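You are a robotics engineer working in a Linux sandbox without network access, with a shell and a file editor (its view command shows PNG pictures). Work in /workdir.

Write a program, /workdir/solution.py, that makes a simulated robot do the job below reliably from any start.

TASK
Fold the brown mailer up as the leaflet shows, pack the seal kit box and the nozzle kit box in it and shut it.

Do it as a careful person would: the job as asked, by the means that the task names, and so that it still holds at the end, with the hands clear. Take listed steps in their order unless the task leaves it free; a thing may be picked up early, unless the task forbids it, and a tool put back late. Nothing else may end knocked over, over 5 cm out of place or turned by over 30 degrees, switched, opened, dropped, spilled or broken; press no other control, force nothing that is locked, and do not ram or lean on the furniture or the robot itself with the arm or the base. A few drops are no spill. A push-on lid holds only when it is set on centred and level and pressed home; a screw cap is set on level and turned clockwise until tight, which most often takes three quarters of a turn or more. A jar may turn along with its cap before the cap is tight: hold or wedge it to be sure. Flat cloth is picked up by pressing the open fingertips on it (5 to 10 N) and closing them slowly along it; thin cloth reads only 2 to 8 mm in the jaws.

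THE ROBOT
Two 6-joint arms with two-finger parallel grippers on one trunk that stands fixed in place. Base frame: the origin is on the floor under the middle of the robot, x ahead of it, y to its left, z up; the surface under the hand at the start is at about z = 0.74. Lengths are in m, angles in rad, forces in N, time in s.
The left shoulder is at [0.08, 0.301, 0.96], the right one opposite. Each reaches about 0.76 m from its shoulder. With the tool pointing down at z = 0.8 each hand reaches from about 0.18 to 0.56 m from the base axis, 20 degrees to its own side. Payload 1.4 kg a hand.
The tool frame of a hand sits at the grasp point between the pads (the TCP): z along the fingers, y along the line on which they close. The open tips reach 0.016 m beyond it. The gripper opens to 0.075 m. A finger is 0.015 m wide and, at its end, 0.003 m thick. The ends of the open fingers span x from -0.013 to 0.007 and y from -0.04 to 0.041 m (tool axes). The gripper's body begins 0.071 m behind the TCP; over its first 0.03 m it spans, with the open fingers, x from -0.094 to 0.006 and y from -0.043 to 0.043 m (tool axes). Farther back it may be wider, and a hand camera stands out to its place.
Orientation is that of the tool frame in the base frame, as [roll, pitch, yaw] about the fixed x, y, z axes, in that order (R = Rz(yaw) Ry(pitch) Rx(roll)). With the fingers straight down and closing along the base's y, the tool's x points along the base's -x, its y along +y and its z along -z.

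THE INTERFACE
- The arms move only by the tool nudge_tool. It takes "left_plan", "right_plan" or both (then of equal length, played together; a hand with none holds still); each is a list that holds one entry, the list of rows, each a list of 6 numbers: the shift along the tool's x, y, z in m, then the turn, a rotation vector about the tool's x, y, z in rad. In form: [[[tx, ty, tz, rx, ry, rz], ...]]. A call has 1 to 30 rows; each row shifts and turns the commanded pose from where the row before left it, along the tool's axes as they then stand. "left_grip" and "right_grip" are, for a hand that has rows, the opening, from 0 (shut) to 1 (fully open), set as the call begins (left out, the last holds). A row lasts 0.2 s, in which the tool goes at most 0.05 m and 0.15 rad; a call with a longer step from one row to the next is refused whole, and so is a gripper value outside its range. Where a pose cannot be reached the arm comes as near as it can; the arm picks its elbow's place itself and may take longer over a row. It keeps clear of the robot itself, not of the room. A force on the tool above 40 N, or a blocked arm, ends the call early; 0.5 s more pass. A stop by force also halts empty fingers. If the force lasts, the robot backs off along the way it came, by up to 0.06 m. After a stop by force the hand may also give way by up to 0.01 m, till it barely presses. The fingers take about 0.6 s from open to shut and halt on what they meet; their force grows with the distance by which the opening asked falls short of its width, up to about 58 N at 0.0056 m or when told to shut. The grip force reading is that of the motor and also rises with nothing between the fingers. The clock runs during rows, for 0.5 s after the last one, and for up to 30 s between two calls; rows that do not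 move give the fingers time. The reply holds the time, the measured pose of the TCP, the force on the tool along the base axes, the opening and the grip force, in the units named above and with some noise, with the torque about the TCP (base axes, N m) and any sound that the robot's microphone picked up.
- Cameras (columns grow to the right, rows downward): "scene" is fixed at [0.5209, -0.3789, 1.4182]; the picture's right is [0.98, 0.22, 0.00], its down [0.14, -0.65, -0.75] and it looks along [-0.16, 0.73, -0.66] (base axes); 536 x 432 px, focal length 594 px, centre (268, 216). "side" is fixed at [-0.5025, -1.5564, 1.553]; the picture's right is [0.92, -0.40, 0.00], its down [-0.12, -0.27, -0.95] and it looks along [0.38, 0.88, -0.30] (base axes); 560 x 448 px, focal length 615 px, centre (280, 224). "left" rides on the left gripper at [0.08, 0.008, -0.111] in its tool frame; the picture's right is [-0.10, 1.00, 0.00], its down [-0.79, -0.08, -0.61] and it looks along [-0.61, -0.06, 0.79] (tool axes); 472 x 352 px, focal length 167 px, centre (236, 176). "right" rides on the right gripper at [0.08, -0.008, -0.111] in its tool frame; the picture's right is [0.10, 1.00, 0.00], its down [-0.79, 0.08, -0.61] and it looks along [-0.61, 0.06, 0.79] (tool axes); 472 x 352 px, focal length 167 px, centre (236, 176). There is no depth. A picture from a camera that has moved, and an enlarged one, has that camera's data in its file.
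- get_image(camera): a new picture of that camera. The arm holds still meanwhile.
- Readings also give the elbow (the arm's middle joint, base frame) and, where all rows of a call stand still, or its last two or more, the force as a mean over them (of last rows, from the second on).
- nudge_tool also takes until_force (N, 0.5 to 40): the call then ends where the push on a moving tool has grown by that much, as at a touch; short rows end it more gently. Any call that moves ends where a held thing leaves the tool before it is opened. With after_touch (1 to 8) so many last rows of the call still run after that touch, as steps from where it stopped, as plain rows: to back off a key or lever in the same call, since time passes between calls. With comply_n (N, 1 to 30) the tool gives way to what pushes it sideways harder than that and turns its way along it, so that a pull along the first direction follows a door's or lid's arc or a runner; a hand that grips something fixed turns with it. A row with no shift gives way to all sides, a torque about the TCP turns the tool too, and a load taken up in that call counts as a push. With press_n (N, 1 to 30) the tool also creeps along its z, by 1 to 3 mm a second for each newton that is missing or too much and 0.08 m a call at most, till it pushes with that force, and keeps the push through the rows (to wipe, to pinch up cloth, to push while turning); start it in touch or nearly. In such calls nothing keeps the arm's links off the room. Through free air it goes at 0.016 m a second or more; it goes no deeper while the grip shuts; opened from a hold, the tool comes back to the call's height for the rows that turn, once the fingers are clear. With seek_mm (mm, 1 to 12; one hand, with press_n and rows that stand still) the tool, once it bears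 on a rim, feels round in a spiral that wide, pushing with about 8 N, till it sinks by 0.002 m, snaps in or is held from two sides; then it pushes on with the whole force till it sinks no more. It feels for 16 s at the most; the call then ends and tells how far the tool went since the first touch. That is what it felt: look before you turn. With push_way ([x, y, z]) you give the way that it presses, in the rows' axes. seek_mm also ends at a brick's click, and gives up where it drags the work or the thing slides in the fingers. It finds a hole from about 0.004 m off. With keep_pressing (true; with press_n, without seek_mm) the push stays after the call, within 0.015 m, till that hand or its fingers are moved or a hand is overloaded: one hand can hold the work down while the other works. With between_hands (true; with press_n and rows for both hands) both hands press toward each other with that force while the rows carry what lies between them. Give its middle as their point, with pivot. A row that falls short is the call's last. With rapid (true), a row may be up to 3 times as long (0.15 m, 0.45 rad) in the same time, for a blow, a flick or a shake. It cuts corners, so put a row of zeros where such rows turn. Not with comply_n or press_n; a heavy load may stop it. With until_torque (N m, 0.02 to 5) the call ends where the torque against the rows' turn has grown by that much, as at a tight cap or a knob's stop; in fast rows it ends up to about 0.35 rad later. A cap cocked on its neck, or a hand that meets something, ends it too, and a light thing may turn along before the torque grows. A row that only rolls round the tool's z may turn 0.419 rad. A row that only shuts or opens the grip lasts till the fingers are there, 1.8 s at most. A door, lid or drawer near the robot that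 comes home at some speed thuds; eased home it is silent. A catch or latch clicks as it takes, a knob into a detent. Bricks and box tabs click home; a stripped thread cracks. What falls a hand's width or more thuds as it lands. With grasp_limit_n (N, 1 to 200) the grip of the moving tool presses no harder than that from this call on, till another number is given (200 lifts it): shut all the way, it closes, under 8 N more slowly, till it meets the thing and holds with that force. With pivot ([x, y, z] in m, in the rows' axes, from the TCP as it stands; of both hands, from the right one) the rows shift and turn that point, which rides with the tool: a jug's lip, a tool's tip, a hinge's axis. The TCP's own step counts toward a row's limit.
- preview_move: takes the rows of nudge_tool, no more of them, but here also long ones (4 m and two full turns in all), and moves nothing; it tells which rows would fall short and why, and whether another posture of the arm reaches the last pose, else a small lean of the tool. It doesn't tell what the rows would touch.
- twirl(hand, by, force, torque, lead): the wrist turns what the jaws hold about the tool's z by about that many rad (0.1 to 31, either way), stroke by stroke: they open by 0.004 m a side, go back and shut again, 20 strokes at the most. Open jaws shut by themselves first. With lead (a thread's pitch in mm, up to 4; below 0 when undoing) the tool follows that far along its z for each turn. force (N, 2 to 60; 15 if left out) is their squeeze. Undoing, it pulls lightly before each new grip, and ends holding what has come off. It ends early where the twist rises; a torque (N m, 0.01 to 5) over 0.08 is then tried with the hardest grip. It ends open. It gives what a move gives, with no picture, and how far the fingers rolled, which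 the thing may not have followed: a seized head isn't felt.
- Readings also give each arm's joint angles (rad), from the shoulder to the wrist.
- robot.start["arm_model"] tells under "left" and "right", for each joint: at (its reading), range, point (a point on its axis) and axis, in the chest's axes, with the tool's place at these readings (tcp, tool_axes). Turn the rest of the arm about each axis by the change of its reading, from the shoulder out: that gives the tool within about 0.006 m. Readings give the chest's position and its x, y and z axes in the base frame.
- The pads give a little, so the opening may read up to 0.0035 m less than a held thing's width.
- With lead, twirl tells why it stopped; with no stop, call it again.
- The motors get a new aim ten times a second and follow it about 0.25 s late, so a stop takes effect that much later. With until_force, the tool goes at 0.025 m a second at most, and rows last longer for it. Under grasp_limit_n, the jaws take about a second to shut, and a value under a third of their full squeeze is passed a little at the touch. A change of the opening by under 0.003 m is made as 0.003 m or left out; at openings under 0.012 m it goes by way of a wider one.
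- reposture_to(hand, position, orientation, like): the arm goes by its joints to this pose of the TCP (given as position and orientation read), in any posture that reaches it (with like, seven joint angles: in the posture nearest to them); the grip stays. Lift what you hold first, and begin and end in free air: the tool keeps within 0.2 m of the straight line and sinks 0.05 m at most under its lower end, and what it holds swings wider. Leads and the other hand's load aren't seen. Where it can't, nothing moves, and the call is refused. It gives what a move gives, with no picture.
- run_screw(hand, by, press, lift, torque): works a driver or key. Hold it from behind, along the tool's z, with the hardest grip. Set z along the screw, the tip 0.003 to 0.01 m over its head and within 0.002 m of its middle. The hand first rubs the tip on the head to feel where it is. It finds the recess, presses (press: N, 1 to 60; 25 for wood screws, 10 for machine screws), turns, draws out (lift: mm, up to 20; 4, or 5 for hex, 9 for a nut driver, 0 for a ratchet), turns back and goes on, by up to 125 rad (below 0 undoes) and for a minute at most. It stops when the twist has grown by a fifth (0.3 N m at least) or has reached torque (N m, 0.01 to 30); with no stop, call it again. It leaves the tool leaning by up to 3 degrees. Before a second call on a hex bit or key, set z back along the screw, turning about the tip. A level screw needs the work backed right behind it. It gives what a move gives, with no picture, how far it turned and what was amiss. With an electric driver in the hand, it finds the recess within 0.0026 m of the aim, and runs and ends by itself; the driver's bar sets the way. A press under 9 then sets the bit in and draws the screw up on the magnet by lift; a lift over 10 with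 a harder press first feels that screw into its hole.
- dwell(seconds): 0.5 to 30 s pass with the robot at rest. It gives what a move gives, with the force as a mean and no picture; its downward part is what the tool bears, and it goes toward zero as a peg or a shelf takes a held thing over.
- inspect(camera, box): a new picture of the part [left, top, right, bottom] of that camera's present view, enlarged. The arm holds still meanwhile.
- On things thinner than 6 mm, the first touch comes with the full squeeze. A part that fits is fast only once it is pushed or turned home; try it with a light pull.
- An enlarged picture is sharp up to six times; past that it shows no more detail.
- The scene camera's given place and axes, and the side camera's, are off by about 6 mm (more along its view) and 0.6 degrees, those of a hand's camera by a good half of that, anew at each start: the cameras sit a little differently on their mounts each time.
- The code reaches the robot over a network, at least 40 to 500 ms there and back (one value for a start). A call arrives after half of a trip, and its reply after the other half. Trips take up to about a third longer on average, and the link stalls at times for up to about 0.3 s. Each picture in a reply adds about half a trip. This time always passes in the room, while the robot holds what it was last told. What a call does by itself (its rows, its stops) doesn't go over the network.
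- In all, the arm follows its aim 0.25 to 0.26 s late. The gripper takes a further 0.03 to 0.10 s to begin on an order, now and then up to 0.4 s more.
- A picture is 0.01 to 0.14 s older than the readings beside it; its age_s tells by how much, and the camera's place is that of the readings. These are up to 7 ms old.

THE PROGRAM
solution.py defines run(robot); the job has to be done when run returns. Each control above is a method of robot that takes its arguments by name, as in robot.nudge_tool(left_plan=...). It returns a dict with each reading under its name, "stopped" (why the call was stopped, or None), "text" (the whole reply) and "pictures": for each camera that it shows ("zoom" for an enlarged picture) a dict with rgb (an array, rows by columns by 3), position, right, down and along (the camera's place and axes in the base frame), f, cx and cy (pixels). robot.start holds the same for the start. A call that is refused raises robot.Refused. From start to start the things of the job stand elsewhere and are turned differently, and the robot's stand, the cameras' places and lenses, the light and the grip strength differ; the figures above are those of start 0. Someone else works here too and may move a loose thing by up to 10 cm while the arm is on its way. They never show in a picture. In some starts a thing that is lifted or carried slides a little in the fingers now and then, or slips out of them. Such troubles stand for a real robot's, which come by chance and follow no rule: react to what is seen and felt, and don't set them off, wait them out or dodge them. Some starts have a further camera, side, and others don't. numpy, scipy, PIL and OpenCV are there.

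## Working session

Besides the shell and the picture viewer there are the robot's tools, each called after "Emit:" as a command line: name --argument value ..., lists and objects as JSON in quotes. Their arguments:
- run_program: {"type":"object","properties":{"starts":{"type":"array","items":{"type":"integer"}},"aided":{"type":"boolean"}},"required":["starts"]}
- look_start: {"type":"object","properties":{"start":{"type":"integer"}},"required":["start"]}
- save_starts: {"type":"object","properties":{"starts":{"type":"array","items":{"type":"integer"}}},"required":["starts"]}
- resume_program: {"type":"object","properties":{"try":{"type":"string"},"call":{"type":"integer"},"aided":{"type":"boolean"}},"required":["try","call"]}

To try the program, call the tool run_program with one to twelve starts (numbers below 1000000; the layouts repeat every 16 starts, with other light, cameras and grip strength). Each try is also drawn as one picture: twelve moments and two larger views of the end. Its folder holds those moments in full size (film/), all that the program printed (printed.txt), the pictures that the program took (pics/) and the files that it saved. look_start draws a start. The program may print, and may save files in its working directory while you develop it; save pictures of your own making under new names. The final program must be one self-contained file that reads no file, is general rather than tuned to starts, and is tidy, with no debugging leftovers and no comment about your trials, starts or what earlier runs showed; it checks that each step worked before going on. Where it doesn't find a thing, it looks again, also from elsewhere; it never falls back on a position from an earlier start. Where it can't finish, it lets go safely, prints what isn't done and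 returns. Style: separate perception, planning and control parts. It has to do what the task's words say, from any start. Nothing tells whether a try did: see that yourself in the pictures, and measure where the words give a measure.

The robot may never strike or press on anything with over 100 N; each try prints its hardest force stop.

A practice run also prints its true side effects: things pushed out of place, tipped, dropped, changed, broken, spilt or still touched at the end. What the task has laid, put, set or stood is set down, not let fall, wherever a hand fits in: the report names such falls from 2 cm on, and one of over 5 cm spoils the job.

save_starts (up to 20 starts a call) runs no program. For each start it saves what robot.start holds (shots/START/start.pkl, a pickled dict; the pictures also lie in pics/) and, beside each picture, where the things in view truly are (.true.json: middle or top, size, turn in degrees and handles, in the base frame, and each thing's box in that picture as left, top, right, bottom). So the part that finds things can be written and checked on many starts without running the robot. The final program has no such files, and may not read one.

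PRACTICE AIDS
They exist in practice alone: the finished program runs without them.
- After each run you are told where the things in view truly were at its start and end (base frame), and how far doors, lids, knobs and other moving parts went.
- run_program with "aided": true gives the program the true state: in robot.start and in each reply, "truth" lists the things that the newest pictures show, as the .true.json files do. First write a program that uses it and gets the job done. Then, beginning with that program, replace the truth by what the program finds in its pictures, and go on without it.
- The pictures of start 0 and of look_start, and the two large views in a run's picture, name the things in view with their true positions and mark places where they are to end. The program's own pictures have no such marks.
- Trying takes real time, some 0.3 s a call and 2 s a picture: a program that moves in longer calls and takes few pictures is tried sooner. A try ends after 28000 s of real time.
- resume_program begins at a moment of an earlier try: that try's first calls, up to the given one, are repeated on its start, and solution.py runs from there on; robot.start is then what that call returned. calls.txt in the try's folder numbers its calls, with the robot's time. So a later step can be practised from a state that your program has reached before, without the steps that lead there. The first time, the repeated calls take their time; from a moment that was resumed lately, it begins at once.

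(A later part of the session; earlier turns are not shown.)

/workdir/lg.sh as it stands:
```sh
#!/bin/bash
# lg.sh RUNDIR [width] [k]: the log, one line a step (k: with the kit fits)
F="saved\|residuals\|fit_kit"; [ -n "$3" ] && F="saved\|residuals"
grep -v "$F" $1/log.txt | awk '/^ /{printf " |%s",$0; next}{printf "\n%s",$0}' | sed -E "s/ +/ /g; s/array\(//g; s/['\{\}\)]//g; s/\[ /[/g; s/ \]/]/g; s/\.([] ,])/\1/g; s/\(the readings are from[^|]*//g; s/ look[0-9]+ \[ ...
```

```bash
cd /workdir && for d in runs/105_* runs/104_* runs/093_* runs/091_*; do ./lg.sh $d 400 | grep "STEP creasing the front" | sed "s|^|$(basename $d) |" | cut -c1-230; done
```

```text
105_start112 STEP creasing the front wall right 0.6 spot=[60 -104] follow=0.0 | [254] held L err[-1.7 3.9 -3.7] w0.0 R err[-0.4 -16.4 -29.4] w0.0 | @264 ag=0.98/797 dM=[0.2 -2.2 -0.6] 
105_start112 STEP creasing the front wall right 0.7 spot=[60 -104] follow=0.0 | [278] held L err[-2.2 5.1 -3.6] w0.0 R err[10.8 -17.2 -29.9] w0.0 | @288 ag=0.98/800 dM=[0.3 0.1 0.1] front=67 | places 2319 1546 tried 3 rough 2.96 b
105_start112 STEP creasing the front wall right 0.2 spot=[60 -104] follow=0.0 | [328] held L err[-6.7 -4.5 -3.4] w0.0 R err[-2.3 2.7 -1.2] w0.0 | @338 ag=0.98/888 dM=[0.1 0.3 0.1] front=87 lfe=-10 rfe=-10 
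105_start114 STEP creasing the front wall right 0.8 spot=[60 -104] follow=0.0 | [335] held L err[-2.1 2.9 -2.9] w0.0 R err[-3.1 -13 -30.5] w0.0 | @345 ag=0.97/761 dM=[-0 -0.4 -0.1] front=69 
105_start114 STEP creasing the front wall right 0.8 spot=[60 -104] follow=0.0 | [360] held L err[-3 2.4 -2.9] w0.0 R err[-1.7 -16.3 -30.1] w0.0 | @370 ag=0.98/771 dM=[0.3 -0.3 -0.1] | places 1568 1329 tried 3 rough 3.29 best 3.72 
105_start114 STEP creasing the front wall right 0.2 spot=[60 -104] follow=0.0 | [408] held L err[-7.4 -1.1 -2.8] w0.0 R err[-4 -19 -32.1] w0.0 | @418 ag=0.92/959 dM=[0.2 -0.4 -0.1] front=74 
105_start114 STEP creasing the front wall right 0.2 spot=[60 -104] follow=0.0 | [432] held L err[-6.8 -2.1 -2.6] w0.0 R err[-2.3 -12.6 -31.4] w0.0 | @442 ag=0.94/980 dM=[0.1 -0.1 0] front=69 
105_start114 STEP creasing the front wall right 0.3 spot=[60 -104] follow=0.0 | [456] held L err[-6 -0.9 -2.6] w0.0 R err[-3.5 -23 -31.8] w0.0 | @466 ag=0.94/977 dM=[0.1 -0.1 -0] | places 1510 1272 tried 1 rough 2.64 best 1.76 cre
105_start114 STEP creasing the front wall right 0.3 spot=[60 -104] follow=0.0 | [480] held L err[-7.8 -0.9 -2.8] w0.0 R err[0.8 -17.1 -31.8] w0.0 | @490 ag=0.94/992 dM=[0.5 -1.2 -0.3] 
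105_start114 STEP creasing the front wall right 0.3 spot=[60 -104] follow=0.0 | [504] held L err[-7.1 -1.4 -2.5] w0.0 R err[5.5 -16.1 -31.1] w0.0 | @514 ag=0.92/979 dM=[0.1 -1 -0.1] 
105_start114 STEP creasing the front wall right 0.3 spot=[60 -104] follow=0.0 | [528] held L err[-8.8 -1.6 -2.6] w0.0 R err[-1.8 -19.9 -30.2] w0.0 | @538 ag=0.92/958 dM=[-0.2 -1.2 -0.3] | places 1504 1279 tried 1 rough 2.64 best 1
105_start114 STEP creasing the front wall right 0.3 spot=[60 -104] follow=0.0 | [552] held L err[-8.2 -0.2 -2.4] w0.0 R err[-3.1 -19.2 -30.3] w0.0 | @562 ag=0.92/962 dM=[0 -1.2 -0.3] 
105_start114 STEP creasing the front wall right 0.3 spot=[60 -104] follow=0.0 | [576] held L err[-10.3 -1.4 -2.5] w0.0 R err[1.8 -21 -31.9] w0.0 | @586 ag=0.93/961 dM=[0.9 -0.2 0.1] 
105_start115 STEP creasing the front wall left 0.9 spot=[-60 -104] follow=0.0 | [233] held L err[-1.6 3.2 -0.5] w0.0 R err[4 3.4 -4.1] w0.0 | @243 ag=0.98/860 dM=[-0.6 1.3 -0.4] front=86 lfe=-9 rfe=-9 
105_start116 STEP creasing the front wall right 0.7 spot=[60 -104] follow=0.0 | [239] held L err[-2 5.5 -3.6] w0.0 R err[1.8 5.1 2.7] w0.0 | @249 ag=0.97/807 dM=[0.4 1 0.4] front=86 lfe=-7 rfe=-8 
105_start117 STEP creasing the front wall left 0.6 spot=[-60 -104] follow=0.0 | [224] held L err[3.9 7.8 2.6] w0.0 R err[5 2.7 -3.5] w0.0 | @234 ag=0.91/857 dM=[-0.4 0.2 -0.2] front=89 rfe=-12 lfe+15
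105_start118 STEP creasing the front wall right 0.4 spot=[60 -104] follow=0.0 | [256] held L err[-3.1 -4.7 -4.6] w0.0 R err[0.6 0.7 -1.6] w0.0 | @267 ag=0.82/719 dM=[0.1 0.2 0] front=88 lfe=-11 rfe=-11 | @270 ag=0.82/720 dM=[0 0.1
105_start121 STEP creasing the front wall right 0.6 spot=[60 -104] follow=0.0 | [246] held L err[-1.4 -4.5 -3.6] w0.0 R err[-0.2 0.7 -1.9] w0.0 | @257 ag=0.97/900 dM=[0.5 1.7 0.5] front=86 lfe=-9 rfe=-8 
105_start122 STEP creasing the front wall right 0.3 spot=[60 -104] follow=0.0 | [218] held L err[-3.1 -3.1 -4.7] w0.0 R err[3.5 1.6 -3.6] w0.0 | @229 ag=0.97/884 dM=[0.2 0.5 0.1] front=87 lfe=-11 rfe=-10 
105_start124 STEP creasing the front wall left 0.9 spot=[-60 -104] follow=0.0 | [369] held L err[1.4 7.5 1.6] w0.0 R err[2.3 2.9 -3.7] w0.0 | @379 ag=0.97/897 dM=[-0.1 0.4 -0.1] front=87 lfe=-12 rfe=-11 
105_start126 STEP creasing the front wall right 1.7 spot=[-60 -104] follow=0.0 | ! 243 right hand out of reach, approached as far as the arm can: row 29 (row 29: the arm would meet the other arm; short by 0.014 m and 0.017 rad
105_start126 STEP creasing the front wall left 2.1 spot=[-60 -104] follow=0.0 | [267] held L err[0.3 2.2 -1.6] w0.0 R err[3.5 1.3 -4] w0.0 | @278 ag=0.94/773 dM=[-1 2.9 -1.3] front=87 lfe=-8 rfe=-8 
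105_start127 STEP creasing the front wall left 0.5 spot=[-60 -104] follow=0.0 | [264] held L err[0.6 4.7 -1.8] w0.0 R err[5.6 -1.9 -3.4] w0.0 | @274 ag=0.92/970 dM=[-1.1 6 -2.2] front=87 lfe=-11 rfe=-10 
105_start98 STEP creasing the front wall right 0.7 spot=[60 -104] follow=0.0 | [284] held L err[-3.4 2.5 -3.7] w0.0 R err[-1.3 6.8 2.2] w0.0 | @294 ag=0.93/847 dM=[-0.4 0.3 0.3] front=89 rfe=-13 
104_start100 STEP creasing the front wall left 0.7 spot=[60 -104] follow=0.0 | [286] held L err[-4.2 1.1 -1.5] w0.0 R err[5 1.9 -4.4] w0.0 | @296 ag=0.96/906 dM=[-0.1 0.2 -0.1] front=88 lfe=-11 rfe=-11 lid+4
104_start101 STEP creasing the front wall right 0.5 spot=[60 -104] follow=0.0 | [192] held L err[-2.6 -7.1 -5.4] w0.0 R err[-0.1 1.4 -2] w0.0 | @203 ag=0.93/863 dM=[0.1 0.9 -0] front=88 lfe=-11 rfe=-11 
104_start102 STEP creasing the front wall left 0.6 spot=[-60 -104] follow=0.0 | check 0.84 474 [0.1 0 -0] | [237] held L err[2.5 9.3 1.6] w0.0 R err[4.4 1.1 -3.7] w0.0 | @247 ag=0.84/850 dM=[0 0.9 -0.3] front=89 lfe=-13 | @250 ag=
104_start103 STEP creasing the front wall left 2.2 spot=[-60 -104] follow=0.0 | [230] held L err[-0.7 -11.4 -8.8] w0.0 R err[4.2 0.6 -2.8] w0.0 | @240 ag=0.95/806 dM=[-0.3 4.7 -1.2] front=85 lfe=-5 lo=0 rfe=-6 
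104_start104 STEP creasing the front wall left 0.5 spot=[-60 -104] follow=0.0 | [230] held L err[3.5 5.5 0.1] w0.0 R err[7.8 -0.7 -3.7] w0.0 | @240 ag=0.96/903 dM=[-0.5 0.7 -0.1] front=87 lfe=-13 rfe=-11 
104_start107 STEP creasing the front wall left 0.6 spot=[-60 -104] follow=0.0 | [227] held L err[3.8 4.3 -1] w0.0 R err[4.9 0.5 -3.5] w0.0 | @237 ag=0.92/884 dM=[-0.5 0.7 -0.3] front=88 lfe+12
104_start109 STEP creasing the front wall left 0.8 spot=[-60 -104] follow=0.0 | [302] held L err[-4.1 3.5 1] w0.0 R err[9.2 -4 -4.2] w0.0 | @312 ag=0.92/848 dM=[-0.2 0.2 -0.1] front=87 lfe=-10 rfe=-10 
104_start110 STEP creasing the front wall left 2.2 spot=[-60 -104] follow=0.0 | [314] held L err[-2.7 -1.8 -4.1] w0.0 R err[3.9 3.5 -5] w0.0 | @325 ag=0.97/837 dM=[-1.1 4.7 -1.8] front=85 lfe=-4 rfe=-4 
104_start111 STEP creasing the front wall left 0.6 spot=[-60 -104] follow=0.0 | [234] held L err[3.3 5.2 2.6] w0.0 R err[4.7 0.7 -3.6] w0.0 | @244 ag=0.88/810 dM=[-0.2 0.2 -0.2] front=88 lfe+13 | @247 ag=0.88/810 dM=[0 -0 0] lfe+1
104_start96 STEP creasing the front wall right 0.7 spot=[60 -104] follow=0.0 | [315] held L err[-1.9 2.7 -3.1] w0.0 R err[2.6 -15.1 -28.8] w0.0 | @325 ag=0.96/775 dM=[0.1 -0.9 -0.2] front=68 
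104_start96 STEP creasing the front wall right 0.7 spot=[60 -104] follow=0.0 | [339] held L err[-1.8 3.6 -3.2] w0.0 R err[4.6 -23 -28] w0.0 | @349 ag=0.96/774 dM=[0.5 -1.1 -0.2] | places 2313 1416 tried 1 rough 3.23 best 3.94 crea
104_start96 STEP creasing the front wall right 0.9 spot=[60 -104] follow=0.0 | [390] held L err[-2.9 1.4 -3.2] w0.0 R err[-1.5 -17.3 -30.2] w0.0 | @401 ag=0.94/878 dM=[0.2 -1.7 -0.4] 
104_start96 STEP creasing the front wall right 0.9 spot=[60 -104] follow=0.0 | [416] held L err[-3.3 1.8 -2.7] w0.0 R err[-1.2 -17.2 -30.1] w0.0 | @427 ag=0.94/886 dM=[0.1 -1.3 -0.4] 
104_start96 STEP creasing the front wall right 0.8 spot=[60 -104] follow=0.0 | [441] held L err[-3.2 3.2 -2.8] w0.0 R err[0.4 -13.7 -28.9] w0.0 | @451 ag=0.93/887 dM=[0 -0.2 -0.1] front=68 | places 2185 1281 tried 1 rough 1.58 bes
104_start96 STEP creasing the front wall right 0.9 spot=[60 -104] follow=0.0 | [465] held L err[-3.5 1.9 -3.5] w0.0 R err[-2.7 -15.3 -28.7] w0.0 | @475 ag=0.94/892 dM=[0.2 -1.6 -0.4] 
104_start96 STEP creasing the front wall right 1.1 spot=[60 -104] follow=0.0 | [489] held L err[-2.8 2.5 -3.1] w0.0 R err[0.2 -19.6 -28.3] w0.0 | @499 ag=0.94/892 dM=[0.1 -1.1 -0.2] 
104_start96 STEP creasing the front wall right 1.1 spot=[60 -104] follow=0.0 | [513] held L err[-3.9 2.3 -3.2] w0.0 R err[3 -19 -29.4] w0.0 | @523 ag=0.94/895 dM=[0.2 -1.4 -0.4] | places 2174 1247 tried 1 rough 1.88 best 2.23 crea
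104_start96 STEP creasing the front wall right 0.7 spot=[60 -104] follow=0.0 | [537] held L err[-3.9 2.3 -3.3] w0.0 R err[5 -19.7 -29.2] w0.0 | @547 ag=0.92/879 dM=[0.1 -0.7 -0.2] 
104_start96 STEP creasing the front wall right 1.0 spot=[60 -104] follow=0.0 | [561] held L err[-2.5 -2.6 -1.9] w0.0 R err[4.6 0.2 -3.5] w0.0 | @572 ag=0.95/924 dM=[-0.2 0.5 0] front=87 lfe=-10 rfe=-10 
104_start97 STEP creasing the front wall right 1.2 spot=[-60 -104] follow=0.0 | [256] held L err[-3.6 -5.1 -4] w0.0 R err[6.1 -0.4 -3.8] w0.0 | @266 ag=0.96/882 dM=[0.1 0.8 -0] front=87 lfe=-11 rfe=-10 
093_start71 STEP creasing the front wall left 1.1 spot=[60 -104] follow=0.0 | [213] held L err[0.5 1 -2.5] w0.0 R err[5.2 -3.2 -4] w0.0 | @224 ag=0.97/730 dM=[-0.4 1.5 0.1] front=85 lfe=-7 rfe=-8 ro=0 
093_start74 STEP creasing the front wall left 0.7 spot=[-60 -104] follow=0.0 | [184] held L err[-3.9 -0.3 -1.9] w0.0 R err[5.7 -4.7 -3.3] w0.0 | @194 ag=0.96/911 dM=[-0.4 0.7 -0] front=87 lfe=-8 rfe=-8 
093_start76 STEP creasing the front wall left 1.0 spot=[-60 -104] follow=0.0 | [250] held L err[-2.4 4 -0] w0.0 R err[5.7 0.1 -4] w0.0 | @260 ag=0.96/905 dM=[0.1 0.4 -0.1] front=87 lfe=-13 rfe=-12 
093_start82 STEP creasing the front wall left 1.7 spot=[-60 -104] follow=0.0 | [221] held L err[-4.1 1.8 -2.7] w0.0 R err[1.7 -4.9 -2.5] w0.0 | @232 ag=0.93/772 dM=[-0.1 1.1 -0] front=88 lfe=-12 rfe=-10 
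093_start83 STEP creasing the front wall left 1.3 spot=[-60 -104] follow=0.0 | [240] held L err[3 5.9 3.1] w0.0 R err[6.3 0.7 -3.6] w0.0 | @250 ag=0.96/885 dM=[-0.5 0.6 -0.2] front=87 lfe=-12 rfe=-10 
093_start85 STEP creasing the front wall left 0.6 spot=[-60 -104] follow=0.0 | [232] held L err[-1.9 -10.6 -27.1] w0.0 R err[4.2 2.8 -2.6] w0.0 | @242 ag=0.89/694 dM=[-0.2 -0.9 0.2] front=68 
093_start85 STEP creasing the front wall left 0.7 spot=[-60 -104] follow=0.0 | [255] held L err[0.1 5.9 2.8] w0.0 R err[3.2 3.6 -2.8] w0.0 | @265 ag=0.89/772 dM=[-0.2 0.3 -0.1] front=87 lfe=-10 rfe=-9 
093_start86 STEP creasing the front wall right 0.4 spot=[60 -104] follow=0.0 | [238] held L err[-3.6 -6 -4.2] w0.0 R err[-0.8 3 -1.2] w0.0 | @248 ag=0.96/942 dM=[0.1 0.2 0] front=88 lfe=-12 rfe=-11 
093_start89 STEP creasing the front wall left 2.1 spot=[-60 -104] follow=0.0 | [232] held L err[2.9 5.2 -0.2] w0.0 R err[5.7 3.5 -3.3] w0.0 | @242 ag=0.97/885 dM=[-1.1 3.8 -1.4] front=87 lfe=-12 rfe=-11 
093_start93 STEP creasing the front wall right 0.3 spot=[60 -104] follow=0.0 | [226] held L err[-1.7 -3.7 -4.7] w0.0 R err[4 -0.2 -1.2] w0.0 | @236 ag=0.97/892 dM=[0.1 0.4 0.1] front=86 lfe=-11 rfe=-9 
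093_start95 STEP creasing the front wall left 0.6 spot=[-60 -104] follow=0.0 | [236] held L err[3.8 5.5 2.4] w0.0 R err[2.9 1.7 -2.2] w0.0 | @246 ag=0.83/780 dM=[-0.3 0.2 -0.3] front=88 rfe=-11 tuck+17 lfe+13 rw+4 | @249 ag=0.83/7
091_start64 STEP creasing the front wall right 0.7 spot=[60 -104] follow=0.0 | [210] held L err[-1.5 3 -3.4] w0.0 R err[-1.8 5.3 1.1] w0.0 dM=[-0 -0.6 0.1] front=148 lfe=-28 lt=1 rfe=-28 rbe=-1 rw=0 | @220 ag=0.95/836 dM=[0.5 -0.4
091_start65 STEP creasing the front wall right 0.4 spot=[60 -104] follow=0.0 | [225] held L err[-0.5 -5.4 -3.8] w0.0 R err[3.7 0.5 -2.6] w0.0 dM=[0.8 0.7 0.1] front=147 lfe=-24 rfe=-24 | @236 ag=0.97/874 dM=[0.3 0.8 0.4] front=87 
091_start66 STEP creasing the front wall right 0.5 spot=[60 -104] follow=0.0 | [233] held L err[-6.3 1.7 -3.9] w0.0 R err[0.1 6.7 0.4] w0.0 dM=[0.5 1.3 0.9] front=147 lfe=-26 lt=1 rfe=-26 rbe=-1 rw=0 | @243 ag=0.92/843 dM=[0.4 1.8
091_start67 STEP creasing the front wall left 0.8 spot=[-60 -104] follow=0.0 | [252] held L err[-1.8 0.3 -2.2] w0.0 R err[4.4 0.5 -3] w0.0 dM=[-0.7 3.3 -1.2] front=146 lfe=-22 lbe=-1 rfe=-22 | @262 ag=0.94/856 dM=[-1 4 -1.5] front
091_start68 STEP creasing the front wall left 1.9 spot=[60 -104] follow=0.0 | [238] held L err[-1.8 0.3 -1.5] w0.0 R err[4.7 -4.2 -6.4] w0.0 dM=[0 0.1 0.1] front=148 lfe=-28 rfe=-28 | @249 ag=0.94/828 dM=[-0.2 0.1 -0] front=88 rfe
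091_start69 STEP creasing the front wall right 0.4 spot=[60 -104] follow=0.0 | [224] held L err[-3.7 -3.5 -5.5] w0.0 R err[-0.5 1.9 -2.2] w0.0 dM=[0.7 0.5 0.3] front=147 lfe=-26 rfe=-26 | @235 ag=0.92/648 dM=[0.2 0.3 0.1] front=35
091_start69 STEP creasing the front wall left 1.2 spot=[-60 -104] follow=0.2 | [250] held L err[-4.8 -15.4 -28.5] w0.0 R err[2.6 3.4 -3.3] w0.0 dM=[1 0.4 0.4] front=72 lfe=-12 rfe=-12 rt=1 | @260 ag=0.92/678 dM=[-0.6 -1.7 0.4] fro
091_start69 STEP creasing the front wall left 1.2 spot=[-60 -104] follow=0.2 | [275] held L err[-5.9 -18.7 -28.8] w0.0 R err[4 1.9 -3.3] w0.0 dM=[1.1 0.5 0.3] front=70 lfe=-12 lt=1 rfe=-12 ro=-0 rt=1 | @285 ag=0.90/664 dM=[-0.6 -1
091_start69 STEP creasing the front wall left 1.5 spot=[-60 -104] follow=0.2 | [300] held L err[-4 -17.9 -28.9] w0.0 R err[3.1 3.5 -3.3] w0.0 dM=[1.1 0.4 0.3] front=70 lfe=-12 lo=0 lt=1 rfe=-12 ro=-0 rt=1 | @310 ag=0.90/668 dM=[-0
091_start69 STEP creasing the front wall left 1.1 spot=[-60 -104] follow=0.0 | [325] held L err[-0.3 -37 -27.9] w0.0 R err[4.3 3.5 -3] w0.0 dM=[1 0.6 0.4] front=47 lfe=-12 lt=1 rfe=-12 ro=-0 rt=1 | @335 ag=0.89/664 dM=[-0.7 -2.5 0
091_start69 STEP creasing the front wall left 1.3 spot=[-60 -104] follow=0.0 | ! 347 stopped in row 4 (left hand: the force on the tool passed its limit at 40 N 
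091_start69 STEP creasing the front wall left 1.8 spot=[25 -104] follow=0.0 | check 0.85 421 [0.1 0.1 0] | [375] held L err[-2.6 4.5 -0.2] w0.0 R err[4.9 5 -3.4] w0.0 dM=[1 0.9 0.3] front=147 lid=5 lfe=-24 lbe=-1 lo=0 rfe=-24 ro=-
091_start69 STEP creasing the front wall left 1.7 spot=[-60 -104] follow=0.2 | check 0.84 422 [0.1 -0 -0] | [403] held L err[-2 -14.4 -28.4] w0.0 R err[3.4 5 -3] w0.0 dM=[1 0.8 0.3] front=79 lfe=-12 lbe=-1 lo=0 lt=1 rfe=-12 ro=-0 
091_start69 STEP creasing the front wall left 1.1 spot=[-60 -104] follow=0.0 | [428] held L err[-9 -21.6 -28.6] w0.0 R err[4.2 4.4 -3.2] w0.0 dM=[1.1 1 0.3] front=55 lfe=-17 lbe=-1 lo=0 lt=1 rfe=-12 ro=-0 rt=1 ri=-0 | @438 ag=0.92
091_start70 STEP creasing the front wall right 0.6 spot=[60 -104] follow=0.0 | [219] held L err[-3.9 -4.4 -4.6] w0.0 R err[-0.5 2.5 -1.3] w0.0 dM=[0.2 1.4 0.5] front=146 lfe=-21 rfe=-21 | @229 ag=0.88/816 dM=[0.6 2.1 0.5] front=86
091_start72 STEP creasing the front wall right 0.7 spot=[60 -104] follow=0.0 | [248] held L err[-3 -4.3 -4.1] w0.0 R err[-0.1 -1.7 -3.3] w0.0 dM=[-0.2 -0.2 0.2] front=147 lfe=-24 rfe=-24 | @259 ag=0.97/868 dM=[0.5 0.9 0] front=86 
091_start73 STEP creasing the front wall left 0.7 spot=[-60 -104] follow=0.0 | [216] held L err[-0.7 4.6 0.8] w0.0 R err[4 1.6 -2.3] w0.0 dM=[-0.3 0.3 -0.4] front=147 lfe=-24 lbe=-1 rfe=-24 ro=-0 rt=1 | @226 ag=0.96/938 dM=[-0.5 1
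091_start75 STEP creasing the front wall left 0.6 spot=[-60 -104] follow=0.0 | [251] held L err[2.5 1.2 -1] w0.0 R err[5.1 -0.5 -4] w0.0 dM=[0.5 -0.1 -0.2] front=146 lfe=-23 rfe=-23 rt=1 | @261 ag=0.90/633 dM=[-0.8 0.1 -0.3] front
091_start75 STEP creasing the front wall left 0.7 spot=[-60 -104] follow=0.0 | check 0.84 511 [0.2 -0.1 -0.1] | [305] held L err[-0.6 -39.2 -28.8] w0.0 R err[5.5 0.3 -3.7] w0.0 dM=[0.4 -0.5 -0.1] front=48 lfe=-6 rfe=-6 | @315 ag=0
091_start75 STEP creasing the front wall left 0.6 spot=[-60 -104] follow=0.0 | [329] held L err[4.2 1.8 -1] w0.0 R err[4.9 1.2 -3.8] w0.0 dM=[0.3 -0.5 -0] front=147 lfe=-26 rfe=-26 rt=1 | @339 ag=0.96/885 dM=[0 0.4 -0] front=87 lf
091_start77 STEP creasing the front wall right 0.3 spot=[60 -104] follow=0.0 | [208] held L err[-4.1 -3.3 -4.2] w0.0 R err[4.4 0.2 -2.2] w0.0 dM=[0.1 -0.1 0.1] front=147 lfe=-26 rfe=-26 | @218 ag=0.91/816 dM=[-0.1 0.4 0.2] front=8
091_start79 STEP creasing the front wall left 0.6 spot=[-60 -104] follow=0.0 | [291] held L err[0.5 -14.6 -9.8] w0.0 R err[7 1.1 -5] w0.0 dM=[-0.6 5.7 -2.2] front=139 lfe=-8 rfe=-8 rt=1 | @301 ag=0.96/870 dM=[-1.9 8.5 -3.2] front=
```

```bash
cd /workdir && ./lg.sh runs/105_start98 330 | tail -42; cat runs/105_start98/printed.txt | tail -20
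```

```text
STEP moving the mailer left 0.1 x=-28.0 flip=-1.0 pitch=0.0 | check 0.83 515 [0.4 -0.1 0] | [718] part L err[-0 5.7 1.3] w2.5 | [719] part L err[0.2 6 1.4] w2.5 | [720] eased L err[1.8 4 0.2] w3.0 | @727 ag=0.86/804 dM=[0.6 17.1 -1.9] lt=45 lt+7 li-7 | @730 ag=0.87/808 dM=[-0.1 -0 0] lt+7 li-7
STEP moving the mailer left 0.1 x=-28.0 flip=-1.0 pitch=0.0 | check 0.83 516 [0.6 -0.2 0] | [740] part L err[-0.1 5.7 2.8] w2.5 | [741] part L err[0.1 6 1.9] w2.5 | [742] eased L err[1.8 3.7 1] w3.0 | @749 ag=0.86/784 dM=[0.6 18.3 -1.4] lt+9 li-9 | @752 ag=0.86/804 dM=[0 0 -0] lt+9 li-10
STEP moving the mailer left 0.1 x=-28.0 flip=-1.0 pitch=0.0 | check 0.83 516 [0.4 -0.2 0] | [762] part L err[1 5.3 0.9] w2.5 | [763] part L err[0.3 5.5 1.2] w2.5 | [764] eased L err[1.8 2.7 0.2] w3.0 | @771 ag=0.85/815 dM=[0.2 18.4 -0.8] lt+10 li-10 | @774 ag=0.84/803 dM=[-0.1 0 0] lt+10 li-10
STEP moving the mailer left 0.1 x=-28.0 flip=-1.0 pitch=0.0 | check 0.81 517 [0.4 -0.2 0.1] | [784] part L err[1.4 6.7 2] w2.5 | [785] part L err[0.5 6.9 2] w2.5 | [786] eased L err[1.6 4.5 1.4] w3.0 | @793 ag=0.84/802 dM=[-0.6 18.1 -0.8] lt+10 li-11 | @796 ag=0.85/796 dM=[0.1 0.1 -0] tuck=-8 lt+11 li-11
STEP moving the mailer left 0.1 x=-28.0 flip=-1.0 pitch=0.0 | check 0.83 523 [0.5 -0.2 0.1] | [806] part L err[0 5.8 1.4] w2.5 | [807] part L err[0.2 5.9 1.2] w2.5 | [808] eased L err[2.1 3.2 0.2] w3.0 | @815 ag=0.86/787 dM=[1.7 17.7 -1.7] tuck=-12 lt+11 li-11 | @818 ag=0.87/785 dM=[-0.1 -0.1 -0] lt+11 li-11
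STEP rolling in the left side wall left 3.4 y=-12.0 flip=-1.0 pitch=-30.0 steep=0.0
TROUBLE the wall is not in the right hand | [829] trouble R err[0 2.7 3.1] w0.0 dM=[-0.3 0.4 0.1] ro=40 ri=-1 | @836 ag=0.86/782 dM=[0.2 -0.1 -0] lt+11 li-12 | @839 ag=0.87/790 dM=[-0.1 0 -0] lt+11 li-12
STEP rolling in the left side wall left 5.7 y=-15.0 flip=-1.0 pitch=-20.0 steep=0.0
TROUBLE the wall is not in the right hand | [850] trouble R err[-0.1 -0 0.6] w0.0 dM=[-0.4 0.4 0.1] ro=40 ri=-1 | @857 ag=0.86/785 dM=[0 -0 0] lt+11 li-12 | @860 ag=0.86/780 dM=[-0 0 0] lt+11 li-12
STEP rolling in the left side wall left 7.8 y=-12.0 flip=-1.0 pitch=-30.0 steep=0.0
TROUBLE the wall is not in the right hand | [871] trouble R err[0.3 -0 2.7] w0.0 dM=[-0.5 0.4 0.1] ro=40 rt=7 ri=-1 | @878 ag=0.86/778 dM=[0.1 0.1 -0] lt+11 li-12 | @881 ag=0.86/781 dM=[-0.1 -0.1 0] lt+11 li-12 | places 3614 517 tried 21 rough 7.42 best 13.66 rolling in the right side wall
MOVE [517.7 81.2 -81.7] [440 160 -80]
STEP moving the mailer left 0.1 x=-28.0 flip=-1.0 pitch=0.0 | check 0.84 509 [0.1 -0.1 0.1] | [891] part L err[3.2 5.5 2.4] w2.5 | [892] part L err[2.7 5.6 2.9] w2.5 | [893] eased L err[2.6 5 2.6] w3.0 | @901 ag=0.94/841 dM=[1.6 19.1 -1.4] tuck=-3 lt+12 li-12
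STEP moving the mailer left 0.1 x=-28.0 flip=-1.0 pitch=0.0 | [911] part L err[0.2 6.1 1.7] w2.5 | [912] part L err[-0.6 5.7 0.9] w2.5 | [913] eased L err[0.6 3.8 0.5] w3.0 | @921 ag=0.93/829 dM=[1.3 18.7 -1.3] lt+12 li-12
STEP moving the mailer left 0.1 x=-28.0 flip=-1.0 pitch=0.0 | [931] part L err[0.2 5.4 0.6] w2.5 | [932] part L err[0.6 5 0.5] w2.5 | [933] eased L err[1 2.5 -0.6] w3.0 | @941 ag=0.94/854 dM=[1.4 18.6 -1.1] lt+13 li-13 ri+4
STEP moving the mailer left 0.1 x=-28.0 flip=-1.0 pitch=0.0 | [951] part L err[1 6 0.9] w2.5 | [952] part L err[0.5 6 0.8] w2.5 | [953] eased L err[1 3.8 -1.3] w3.0 | @961 ag=0.94/855 dM=[0.5 18.5 -1.3] lt+13 li-13 ri+5
STEP moving the mailer left 0.1 x=-28.0 flip=-1.0 pitch=0.0 | [971] part L err[0.1 6.6 1.3] w2.5 | [972] part L err[0.4 6.5 1.2] w2.5 | [973] eased L err[1.5 3.6 -0.8] w3.0 | @981 ag=0.94/853 dM=[1.4 19 -0.9] lt+13 li-13 ri+6
STEP moving the mailer left 0.1 x=-28.0 flip=-1.0 pitch=0.0 | [991] part L err[1.2 7.2 1.3] w2.5 | [992] part L err[1.1 6.4 0.8] w2.5 | [993] eased L err[1.2 3.4 -1.2] w3.0 | @1000 ag=0.94/840 dM=[1 18.8 -1.4] lt+13 li-13 ri+6
STEP moving the mailer left 0.1 x=-28.0 flip=-1.0 pitch=0.0 | [1010] part L err[1 6.9 0.9] w2.5 | [1011] part L err[-0.5 5.6 0.1] w2.5 | [1012] eased L err[0.4 3.1 -0.6] w3.0 | @1019 ag=0.94/841 dM=[-0.2 18.8 -1.1] lt+13 li-13 ri+7
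STEP moving the mailer left 0.1 x=-28.0 flip=-1.0 pitch=0.0 | [1029] part L err[-0 5.9 -0.2] w2.5 | [1030] part L err[-1 5.7 -0.2] w2.5 | [1031] eased L err[0.2 3.3 -0.8] w3.0 | @1038 ag=0.95/847 dM=[1.3 18.1 -1.3] lt+13 li-13 ri+8
STEP rolling in the left side wall left 3.9 y=-6.0 flip=-1.0 pitch=-25.0 steep=0.0
TROUBLE the wall is not in the right hand | [1049] trouble R err[0.7 1 1.2] w0.0 dM=[-0.9 -0.1 0] rt=7 ri=-1 | @1056 ag=0.94/841 dM=[0.1 0 0] lt+13 li-13 rt-4 ri+8
STEP rolling in the left side wall left 5.9 y=-21.0 flip=-1.0 pitch=-15.0 steep=0.0
TROUBLE the wall is not in the right hand | [1067] trouble R err[-0.3 1.3 4.2] w0.0 dM=[-0.9 -0.1 0] rt=7 ri=-1 | @1074 ag=0.95/844 dM=[0.2 0.1 -0] lt+13 li-13 rt-4 ri+8
STEP rolling in the left side wall left 7.7 y=-18.0 flip=-1.0 pitch=-35.0 steep=0.0
TROUBLE the wall is not in the right hand | [1085] trouble R err[0.3 0.2 3.6] w0.0 dM=[-1.1 -0.2 0] rt=7 ri=-1 | @1092 ag=0.95/848 dM=[-0 -0.2 0] lt+13 li-13 rt-5 ri+9 | places 3645 518 tried 21 rough 7.69 best 14.89 rolling in the right side wall
MOVE [458.1 161.6 -81.3] [380 180 -90]
STEP moving the mailer left 0.1 x=-28.0 flip=-1.0 pitch=0.0 | [1102] part L err[1.9 5.8 -0] w2.5 | [1103] part L err[2 6.4 0.4] w2.5 | [1104] eased L err[1.8 4.3 0.1] w3.0 | @1112 ag=0.93/807 dM=[0.1 21.3 -1.2] lt+14 li-14 ri+11
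STEP moving the mailer left 0.1 x=-28.0 flip=-1.0 pitch=0.0 | [1123] part L err[-0.9 4.5 -1] w2.5 | [1124] part L err[-0.1 4.7 -1.2] w2.5 | [1125] eased L err[0.2 2.1 -1.9] w3.0 | @1132 ag=0.92/813 dM=[1.5 17.1 -1.2] lt+14 li-14 ri+11
STEP moving the mailer left 0.1 x=-28.0 flip=-1.0 pitch=0.0 | [1143] part L err[0.6 5 0.3] w2.5 | [1144] part L err[-0.2 3.9 0.3] w2.5 | [1145] eased L err[0.7 1.4 -1.6] w3.0 | @1152 ag=0.93/810 dM=[1.2 16.9 -1.1] lt+14 li-15 ri+11
STEP moving the mailer left 0.1 x=-28.0 flip=-1.0 pitch=0.0 | [1163] part L err[-0.3 6.4 0.3] w2.5 | [1164] part L err[-0.5 4.9 0.1] w2.5 | [1165] eased L err[-0 2.3 -1.9] w3.0 | @1172 ag=0.92/794 dM=[0.6 18.2 -1] lt+14 li-15 ri+12
STEP moving the mailer left 0.1 x=-28.0 flip=-1.0 pitch=0.0 | [1183] part L err[-0.4 5.8 -0.5] w2.5 | [1184] part L err[-1.5 5.2 -0.8] w2.5 | [1185] eased L err[-0.4 2.6 -2.5] w3.0 | @1192 ag=0.92/815 dM=[0.3 18.4 -0.9] lt+14 li-15 ri+12
STEP moving the mailer left 0.1 x=-28.0 flip=-1.0 pitch=0.0 | [1203] part L err[-1 6.3 -0.5] w2.5 | [1204] part L err[-1.6 6 -1.2] w2.5 | [1205] eased L err[-0.9 3.3 -2.4] w3.0 | @1212 ag=0.93/805 dM=[0 19.9 -0.9] lt+14 li-15 ri+12
STEP moving the mailer left 0.1 x=-28.0 flip=-1.0 pitch=0.0 | [1223] part L err[-0.5 6.5 -0.5] w2.5 | [1224] part L err[-0.9 6.1 -0.6] w2.5 | [1225] eased L err[-0.2 2.9 -2.7] w3.0 | @1232 ag=0.93/804 dM=[1.8 19.7 -1] lt+14 li-15 ri+13
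STEP moving the mailer left 0.1 x=-28.0 flip=-1.0 pitch=0.0 | [1243] part L err[-0.2 6.6 -0] w2.5 | [1244] part L err[-0.5 6 -0.5] w2.5 | [1245] eased L err[-0.9 3.3 -2.5] w3.0 | @1252 ag=0.92/814 dM=[0.9 18.7 -1.2] lt+15 li-15 ri+13
STEP rolling in the left side wall left 5.0 y=-18.0 flip=-1.0 pitch=-20.0 steep=0.0
TROUBLE the wall is not in the right hand | [1264] trouble R err[-0.7 0.7 3.9] w0.0 dM=[-1.2 -0.6 -0.1] lbe=87 ro=40 rt=7 ri=-1 | @1271 ag=0.93/818 dM=[0.1 0.1 -0] lt+14 li-15 ri+13
STEP rolling in the left side wall left 7.1 y=-9.0 flip=-1.0 pitch=-30.0 steep=0.0
TROUBLE the wall is not in the right hand | [1283] trouble R err[-0.3 -0.7 2.8] w0.0 dM=[-1.3 -0.7 -0.1] lbe=87 ro=40 rt=7 ri=-1 | @1290 ag=0.93/808 dM=[-0.1 0.1 -0] lt+14 li-15 ri+13
ABORT rolling in the left side wall did not work
took 2815.08

raising the front flap: a move ended early: stopped in row 16 (left hand): the force on the tool passed its limit at 40 N (the readings are from after the stop); the commanded pose is now the measured one
raising the front flap: the front flap did not come up
raising the tuck flap: the tuck flap did not come up
rolling in the left side wall: the wall is not in the right hand
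rolling in the left side wall: the wall is not in the right hand
rolling in the left side wall: the wall is not in the right hand
rolling in the left side wall: the wall is not in the right hand
rolling in the left side wall: the wall is not in the right hand
rolling in the left side wall: the wall is not in the right hand
rolling in the left side wall: the wall is not in the right hand
rolling in the left side wall: the wall is not in the right hand
rolling in the left side wall: the wall is not in the right hand
```

```bash
cd /workdir && sed -n 420,700p p/g_strokes.py
```

```text
    def tool(self, notes, station, gap=0.0):
        """The hand's pose and opening. Where room is short it begins steeply, close to the card's edge."""
        s, (outer, fold, lean, opening), flip, flap = SIDES[self.side], station, np.asarray(notes["flip"]), self.side + " inner"
        steep = notes["steep"] * np.interp(outer, (25, 88), (1, 0))
        axes = turn(Y, s * (lean - 18 * steep)) @ turn(Z, 90 * s * flip) @ TOOL_DOWN @ turn(Y, notes["pitch"] * (1 - steep))
        reach = np.interp(fold, (120, 150), (199, 214)) + 8 * steep        # pushed high up, the tab would jam on the floor
        spot = np.stack([s * reach, notes["y"]], -1)
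        finger = shank(0, 1) * np.stack([flip ** 0, flip, flip ** 0], -1)[..., None, :]
        tool = from_behind(flap, panel_poses(self.state(station))[flap], axes, spot, finger, gap)
        if opening is None:
            opening = np.minimum((OUTER_X + BOARD / 2 - s * tool[..., 0, 3]) / cos(lean), FULL_OPENING)
        return tool @ pose(np.multiply.outer(-flip * opening / 2, Y)), opening + 0 * flip

    def force(self, station):
        outer, fold, _, opening = station
        return turn(PANELS[self.side + " outer"].axis, outer + fold)[:3, 2] * (0 if opening is None else 1.8 if opening else .7)

    def rolled(self, tool, angle):
        """The pinching hand, rolled inward about the wall's top edge. That drags the inner wall down into its slot."""
        edge = vec(SIDES[self.side] * (OUTER_X + BOARD / 2), 0, WALL_HEIGHT + BOARD / 2)
        return pose(edge) @ turn(Y, -SIDES[self.side] * angle) @ pose(-edge) @ tool

    def strokes(self):
        notes = dict(zip(("y", "flip", "pitch", "steep"), grid(range(-24, 13, 3), (1, -1), range(-40, 41, 5), (0, 1))))
        stations, outward = self.stations()[:-1:2] + self.stations()[-1:], SIDES[self.side] * X
        tools, openings = (list(part) for part in zip(*(self.tool(notes, station) for station in stations)))
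        near = pose(18 * outward) @ tools[0] if self.sprung else self.tool(notes, stations[0], 7)[0]
        far = near @ pose(-70 * Z) if self.sprung else pose(35 * outward + 8 * Z) @ near
        states = [self.angles] * 2 + [self.state(station) for station in stations + stations[-1:]]
        strokes = Strokes(np.stack([far, near, *tools, self.rolled(tools[-1], 12)], 1), np.stack(openings[:1] * 2 + openings + [openings[-1] + 20], 1),
                          states, (notes["pitch"] / 35) ** 2 + (notes["y"] / 30) ** 2 + notes["steep"],
                          touched=("floor",), held=side_panels(self.side), notes=notes)
        leaning = replace(strokes, states=[{**state, "lid": state["lid"] + 5} for state in states])
        return strokes.keep(card_room(leaning, 20), -19, 8, 1.5)        # a brush against the lid would tip the back wall over

    def holds(self, states):
        return wall_pinches(states[2::3])

    def outcome(self):
        return {f"{self.side} {name}": 90 for name in ("outer", "top", "inner", "front ear", "back ear")} | {"front": 90, "back": 90}

    def done(self, scene):
        outer, top, inner = (scene.angles[f"{self.side} {name}"] for name in ("outer", "top", "inner"))
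        return outer > 80 and outer + top + inner > 255


@dataclass
class Seat(Step):
    """The fingertips press on a rolled side wall, so that its tab goes all the way into the slot."""
    side: str
    PRESS, SECONDS, SHOWS = 16, 1, False
    done, outcome = Wrap.done, Wrap.outcome

    @property
    def name(self):
        return f"locking the {self.side} side wall"

    def strokes(self):
        strokes = pins([(SIDES[self.side] * 83, y, 67, abs(y) / 50) for y in (0, -10, 10)], [self.angles] * 2)
        strokes.tools[:, 0] = pose(10 * Z) @ strokes.tools[:, 0]
        return replace(strokes, cost=strokes.cost + 2 * (1 - np.abs(strokes.tools[:, 0, 0, 0])))


@dataclass
class Curl:
    """One station of the stroke that shuts the lid."""
    lid: float
    tuck: float
    lean: float             # of the hand, its body toward the front
    gap: float              # between the second finger and the lid; once that finger presses alone, the opening
    back: float = 0         # the force toward the back wall
    down: float = 0


@dataclass
class Tuck(Step):
    """One hand shuts the lid. The back of one finger buckles the tuck flap forward and its tip presses it under.

    The other finger closes in on the lid, and the wedge between them is led down till the flap is inside the front wall.
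    The first finger then lets go, and the second presses the lid home.
    """
    name = "shutting the lid"
    REACH = 42              # from the flap's crease to the fingertip
    RELEASE = 68            # the lid's angle beyond which the second finger presses on it alone
    SLOPE = 15

    def needs(self):
        return [Reopen("lid"), Wing("left wing"), Wing("right wing")]

    def stations(self):
        curl = [Curl(*station) for station in (
            (20, 6, 55, 75, -.3, .5), (16, 25, 75, 75, .6, 2.2), (8, 45, 75, 75, .8, 2), (2, 62, 75, 75, .8, 1.9), (-2, 80, 75, 75, .9, 2),
            (0, 94, 55, 60, 1.1, 2.6), (2, 106, 20, 25, 1.3, 3.2), (4, 116, -16, 10, 1.3, 3.6)) if station[1] >= min(self.angles["tuck"], 110)]
        lower = [Curl(lid, tuck, lid - 27, -1, back, 3.3) for lid, tuck, back in (
            (8, 118, .4), (20, 120, 0), (35, 120, -.5), (47, 120, -.5), (55, 120, -.5), (63, 120, -.5))]
        press = [Curl(lid, tuck, lean, gap, -1 * (lid < 80), down) for lid, tuck, lean, gap, down in (
            (68, 118, 36, 0, 3), (70, 101, 22, 46, 3.5), (72, 100, 10, 50, 4), (75, 98, 2, 54, 5), (79, 96, 0, 62, 6), (85, 92, 0, 70, 6.5), (92, 88, 0, 70, 7))]
        return [replace(curl[0], lid=self.angles["lid"], tuck=self.angles["tuck"], back=0, down=0)] + curl + lower + press

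    def state(self, station):
        wings = {side + " wing": max(self.angles[side + " wing"], 90 if station.lid > 20 else 0) for side in SIDES}
        return {**self.angles, **wings, "lid": station.lid, "tuck": station.tuck}

    def spot(self, angles):
        """The point of the tuck flap that is under the fingertip."""
        return apply(panel_poses(angles)["tuck"], (0, TUCK_Y + self.REACH, 0))

    def tool(self, notes, station, lift=0.0):
        """The hand's pose, its opening, and the point of it that bears on the card."""
        poses, flip, lean, finger = panel_poses(self.state(station)), np.asarray(notes["flip"]), station.lean, -1
        if station.lid > self.RELEASE:
            spot, opening, finger = apply(poses["lid"], (0, TUCK_Y - self.REACH, 0)), station.gap, 1
        else:
            slope, beyond = max(lean + 9.5 - station.lid - station.tuck, 0), TUCK_END - TUCK_Y - self.REACH
            spot = apply(poses["tuck"], (0, TUCK_END - beyond * cos(slope), -beyond * sin(slope))) + TIP_THICKNESS * sin(max(lean, 0)) * Z
            across = apply(inverse(poses["lid"]), spot)[2] / max(cos(station.lid - lean), .1)
            opening = min(across + station.gap, 56)
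        at = np.stack([TIP_HALF_WIDTH * np.sign(notes["pitch"]), finger * flip * opening / 2, 0 * flip], -1)
        axes = turn(X, lean) @ turn(Z, 90 - 90 * flip) @ TOOL_DOWN @ turn(Y, -notes["pitch"])
        return pose(spot + np.multiply.outer(notes["x"], X) + lift * Z) @ axes @ pose(-at), opening, at

    def strokes(self):
        notes = dict(zip(("x", "flip", "pitch"), grid((-20, 0, 20), (1, -1), range(-30, 31, 10))))
        stations = self.stations()
        stations = [(stations[0], 14)] + [(station, 0) for station in stations] + [(stations[-1], 70)]
        tools, openings, _ = zip(*(self.tool(notes, *station) for station in stations))
        return Strokes(np.stack(tools, 1), openings, [self.state(station) for station, _ in stations],
                       (notes["pitch"] / 20) ** 2 + (notes["x"] / 30) ** 2, held=("tuck", "lid", "front"), notes=notes)

    def outcome(self):
        return SHUT

    def done(self, scene):
        return scene.angles["lid"] > 70 and scene.angles["lid"] + scene.angles["tuck"] > 164


class Reopen(Sweep):
    """A lid that leans forward with its flap outside is pushed back by the flap's edge, till it stands upright again."""
    name = "opening the lid again"
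    END, BEYOND, PINNED, SLOPE = -28, 0, 8, Tuck.SLOPE

    def tool(self, notes, angle, gap=0.0):
        edge = apply(panel_poses(self.state(angle))["tuck"], (0, TUCK_END, BOARD))
        overlap = 14 + 16 * sin(np.clip(angle + self.angles["tuck"], 0, 90))
        axes = turn(X, notes["lean"]) @ turn(Z, 90 - 90 * notes["flip"]) @ TOOL_DOWN @ turn(Y, notes["pitch"])
        return pose(edge - (5 + 2 * gap) * Y) @ axes @ pose(overlap * (1 - gap / 5) * Z)

    def force(self, notes, angle):
        return min((self.angles["lid"] - angle) / 40, 1) * Y

    def strokes(self):
        notes = dict(zip(("lean", "flip", "pitch"), grid((10, 20, 30, 40), (1, -1), range(-30, 31, 10))))
        stations = [(self.angles["lid"], 8)] + [(angle, 0) for angle in np.linspace(self.angles["lid"], self.END, 5)]
        return Strokes(np.stack([self.tool(notes, *station) for station in stations], 1), 0, [self.state(angle) for angle, _ in stations],
                       (notes["pitch"] / 30) ** 2 + (notes["lean"] / 25 - 1) ** 2, held=("tuck", "lid"), notes=notes)

    def holds(self, states):
        return pins([(84 * side, y, WALL_HEIGHT + BOARD, 0) for side in SIDES.values() for y in (-36, -24)], states[1::2])

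    def outcome(self):
        return {"lid": 5}

    def done(self, scene):
        return scene.angles["lid"] < 11 or Tuck().done(scene)


class Shut(Step):
    """The fingertips hold the lid down until its crease has given up enough of its spring for the lid to stay."""
    name = "pressing the lid home"
    PRESS, SECONDS, SLOPE = 12, 20, Tuck.SLOPE

    def needs(self):
        return [Tuck()]

    def strokes(self):
        states = [self.angles] + [self.angles | SHUT]
        strokes = pins([(x, -22, WALL_HEIGHT + BOARD, abs(x) / 50) for x in (0, -25, 25)], states)
        strokes.tools[:, 0] = pose((14 + 74 * cos(self.angles["lid"])) * Z) @ strokes.tools[:, 0]
        return replace(strokes, held=("lid",))

    def outcome(self):
        return SHUT

    def done(self, scene):
        return scene.angles["lid"] > 86


# ======================================================================================
# Planning: packing
# ======================================================================================

@dataclass
class Pack(Step):
    """One hand takes a kit box across its width and lays it in the middle of the mailer, `level` above its floor."""
    kit: Kit
    level: float

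    @property
    def name(self):
        return f"packing the {self.kit.name}"

    def needs(self):
        return [Drag(self.kit)]

    def strokes(self):
        """The way down into the mailer and out again. The notes hold each grasp, in the frame of the box."""
        flip, pitch, about = grid((0, 180), range(-50, 51, 5), (0, 180))
        grasps = pose(np.multiply.outer(5 + TIP_HALF_WIDTH * np.abs(sin(pitch)), Z)) @ turn(Z, flip) @ TOOL_DOWN @ turn(Y, pitch)
        placed, width = pose((0, -3, BOARD + self.level), turn(Z, about)) @ grasps, self.kit.size[1]
        over = pose((0, -np.clip(9 + 1.5 * self.angles["lid"], 9, 18), 80 - self.level)) @ placed
        yielded = {**self.angles, "lid": min(self.angles["lid"], 2)}        # the hand may bend the lid back a little
        return Strokes(np.stack([over, placed, placed, over], 1), (width, width, width + 8, width + 8), [self.angles, yielded, yielded, self.angles],
                       (pitch / 35) ** 2, touched=("floor",), notes={"grasp": grasps})

    def taking(self, scene):
        """The candidates, each begun with the way down onto the box where it lies."""
        strokes = self.options[0]
        taken = inverse(scene.mailer) @ self.kit.place @ strokes.notes["grasp"]
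        return replace(strokes, tools=np.concatenate([np.stack([pose(45 * Z) @ taken, taken], 1), strokes.tools], 1),
                       openings=np.r_[FULL_OPENING, FULL_OPENING, strokes.openings[0]], states=[self.angles] * 2 + strokes.states)

    def takers(self, scene):
        """For each hand, the candidates with a grasp that it can make if the mailer is not in the way."""
        strokes, scene = self.taking(scene), scene.without(self.kit)
        down = replace(strokes, tools=strokes.tools[:, :2], openings=FULL_OPENING, notes={"number": np.arange(len(strokes))})
        kept = {hand: clear_of_room(within_reach(down, hand, scene.mailer), hand, scene) for hand in HANDS}
        return {hand: replace(self.options[0][some.notes["number"]], cost=some.cost) for hand, some in kept.items()}

    def rate(self, places, scene):
        return np.min([rough_cost(strokes, hand, places, scene.ground) for hand, strokes in self.takers(scene).items()], 0)

    def choose(self, scene):
        strokes = self.taking(scene)
        strokes = strokes.keep(card_room(replace(strokes, states=strokes.states[:2]), 0), 4, 12, 3)
        return cheapest(Choice(hand, feasible(strokes, hand, scene.without(self.kit))[:1]) for hand in HANDS)

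    def done(self, scene):
        return self.kit not in scene.kits


@dataclass
class Drag(Step):
    """The fingertips press on a kit box that cannot be taken where it lies, and draw it to a better place."""
    kit: Kit
    OVERHANG = 14

    @property
    def name(self):
        return f"drawing the {self.kit.name} nearer"

    def strokes(self):
        return pins([(0, 0, 300, 0)], [self.angles] * 2)

    def rate(self, places, scene):
        return np.zeros(len(places))

    def shifts(self, scene):
        """Shifts along a clear way to a place within easy reach and with room round it, the best first."""
        x, y = grid(*[range(-300, 301, 20)] * 2)
        shifts, ground = np.c_[x, y, 0 * x], scene.without(self.kit).ground.with_blocks(blocks(scene.points()))
        rim = apply(self.kit.place, along_edges(self.kit.corners[[0, 2, 6, 4]], 15))
        ways = rim + np.linspace(0, 1, 12)[:, None, None] * shifts[:, None, None]
        room = np.minimum(ground.at(ground.room, ways), ground.at(ground.support, ways)).min(-1)
        reach = np.min([np.linalg.norm((place_of(self.kit.place) + shifts - SHOULDER[hand])[:, :2], axis=1) for hand in HANDS], 0)
        cost = np.hypot(x, y) / 200 + np.maximum(np.abs(reach - 390) - 90, 0) / 25 + np.maximum(70 - room[:, -1], 0) / 20
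        cost[(room.min(1) < min(room[0, 0], 20)) | (np.hypot(x, y) < 30)] = np.inf
        order, sector = np.argsort(cost), np.c_[np.degrees(np.arctan2(y, x)) // 20, np.hypot(x, y) > 110]
        firsts = order[np.sort(np.unique(sector[order], axis=0, return_index=True)[1])]
        return [(shifts[number], cost[number]) for number in firsts[:14] if np.isfinite(cost[number])]

    def presses(self):
        """Fingertips on the top of the box, or leaning fingers, which would slide there, over an edge. The notes hold the way out over it."""
        place, (length, width, height), states = self.kit.place, self.kit.size, [self.angles] * 6
        presses = pins([(*apply(place, (x, 0, height)), abs(x) / 10) for x in (0, -12, 12)], states, 30)
        presses.notes["out"] = np.zeros((len(presses), 3))
        for out in (X, -X, Y, -Y):
            spots = [(*apply(place, (out / 2 + share * np.cross(Z, out) + Z) * (length, width, height)), .5 + 3 * abs(share)) for share in (-.25, 0, .25)]
            hooks = pins(spots, states, 70)
            hooks.notes["out"] = np.tile(place[:3, :3] @ out, (len(hooks), 1))
            hooks = replace(hooks, tools=hooks.tools @ pose(self.OVERHANG * Z))
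```

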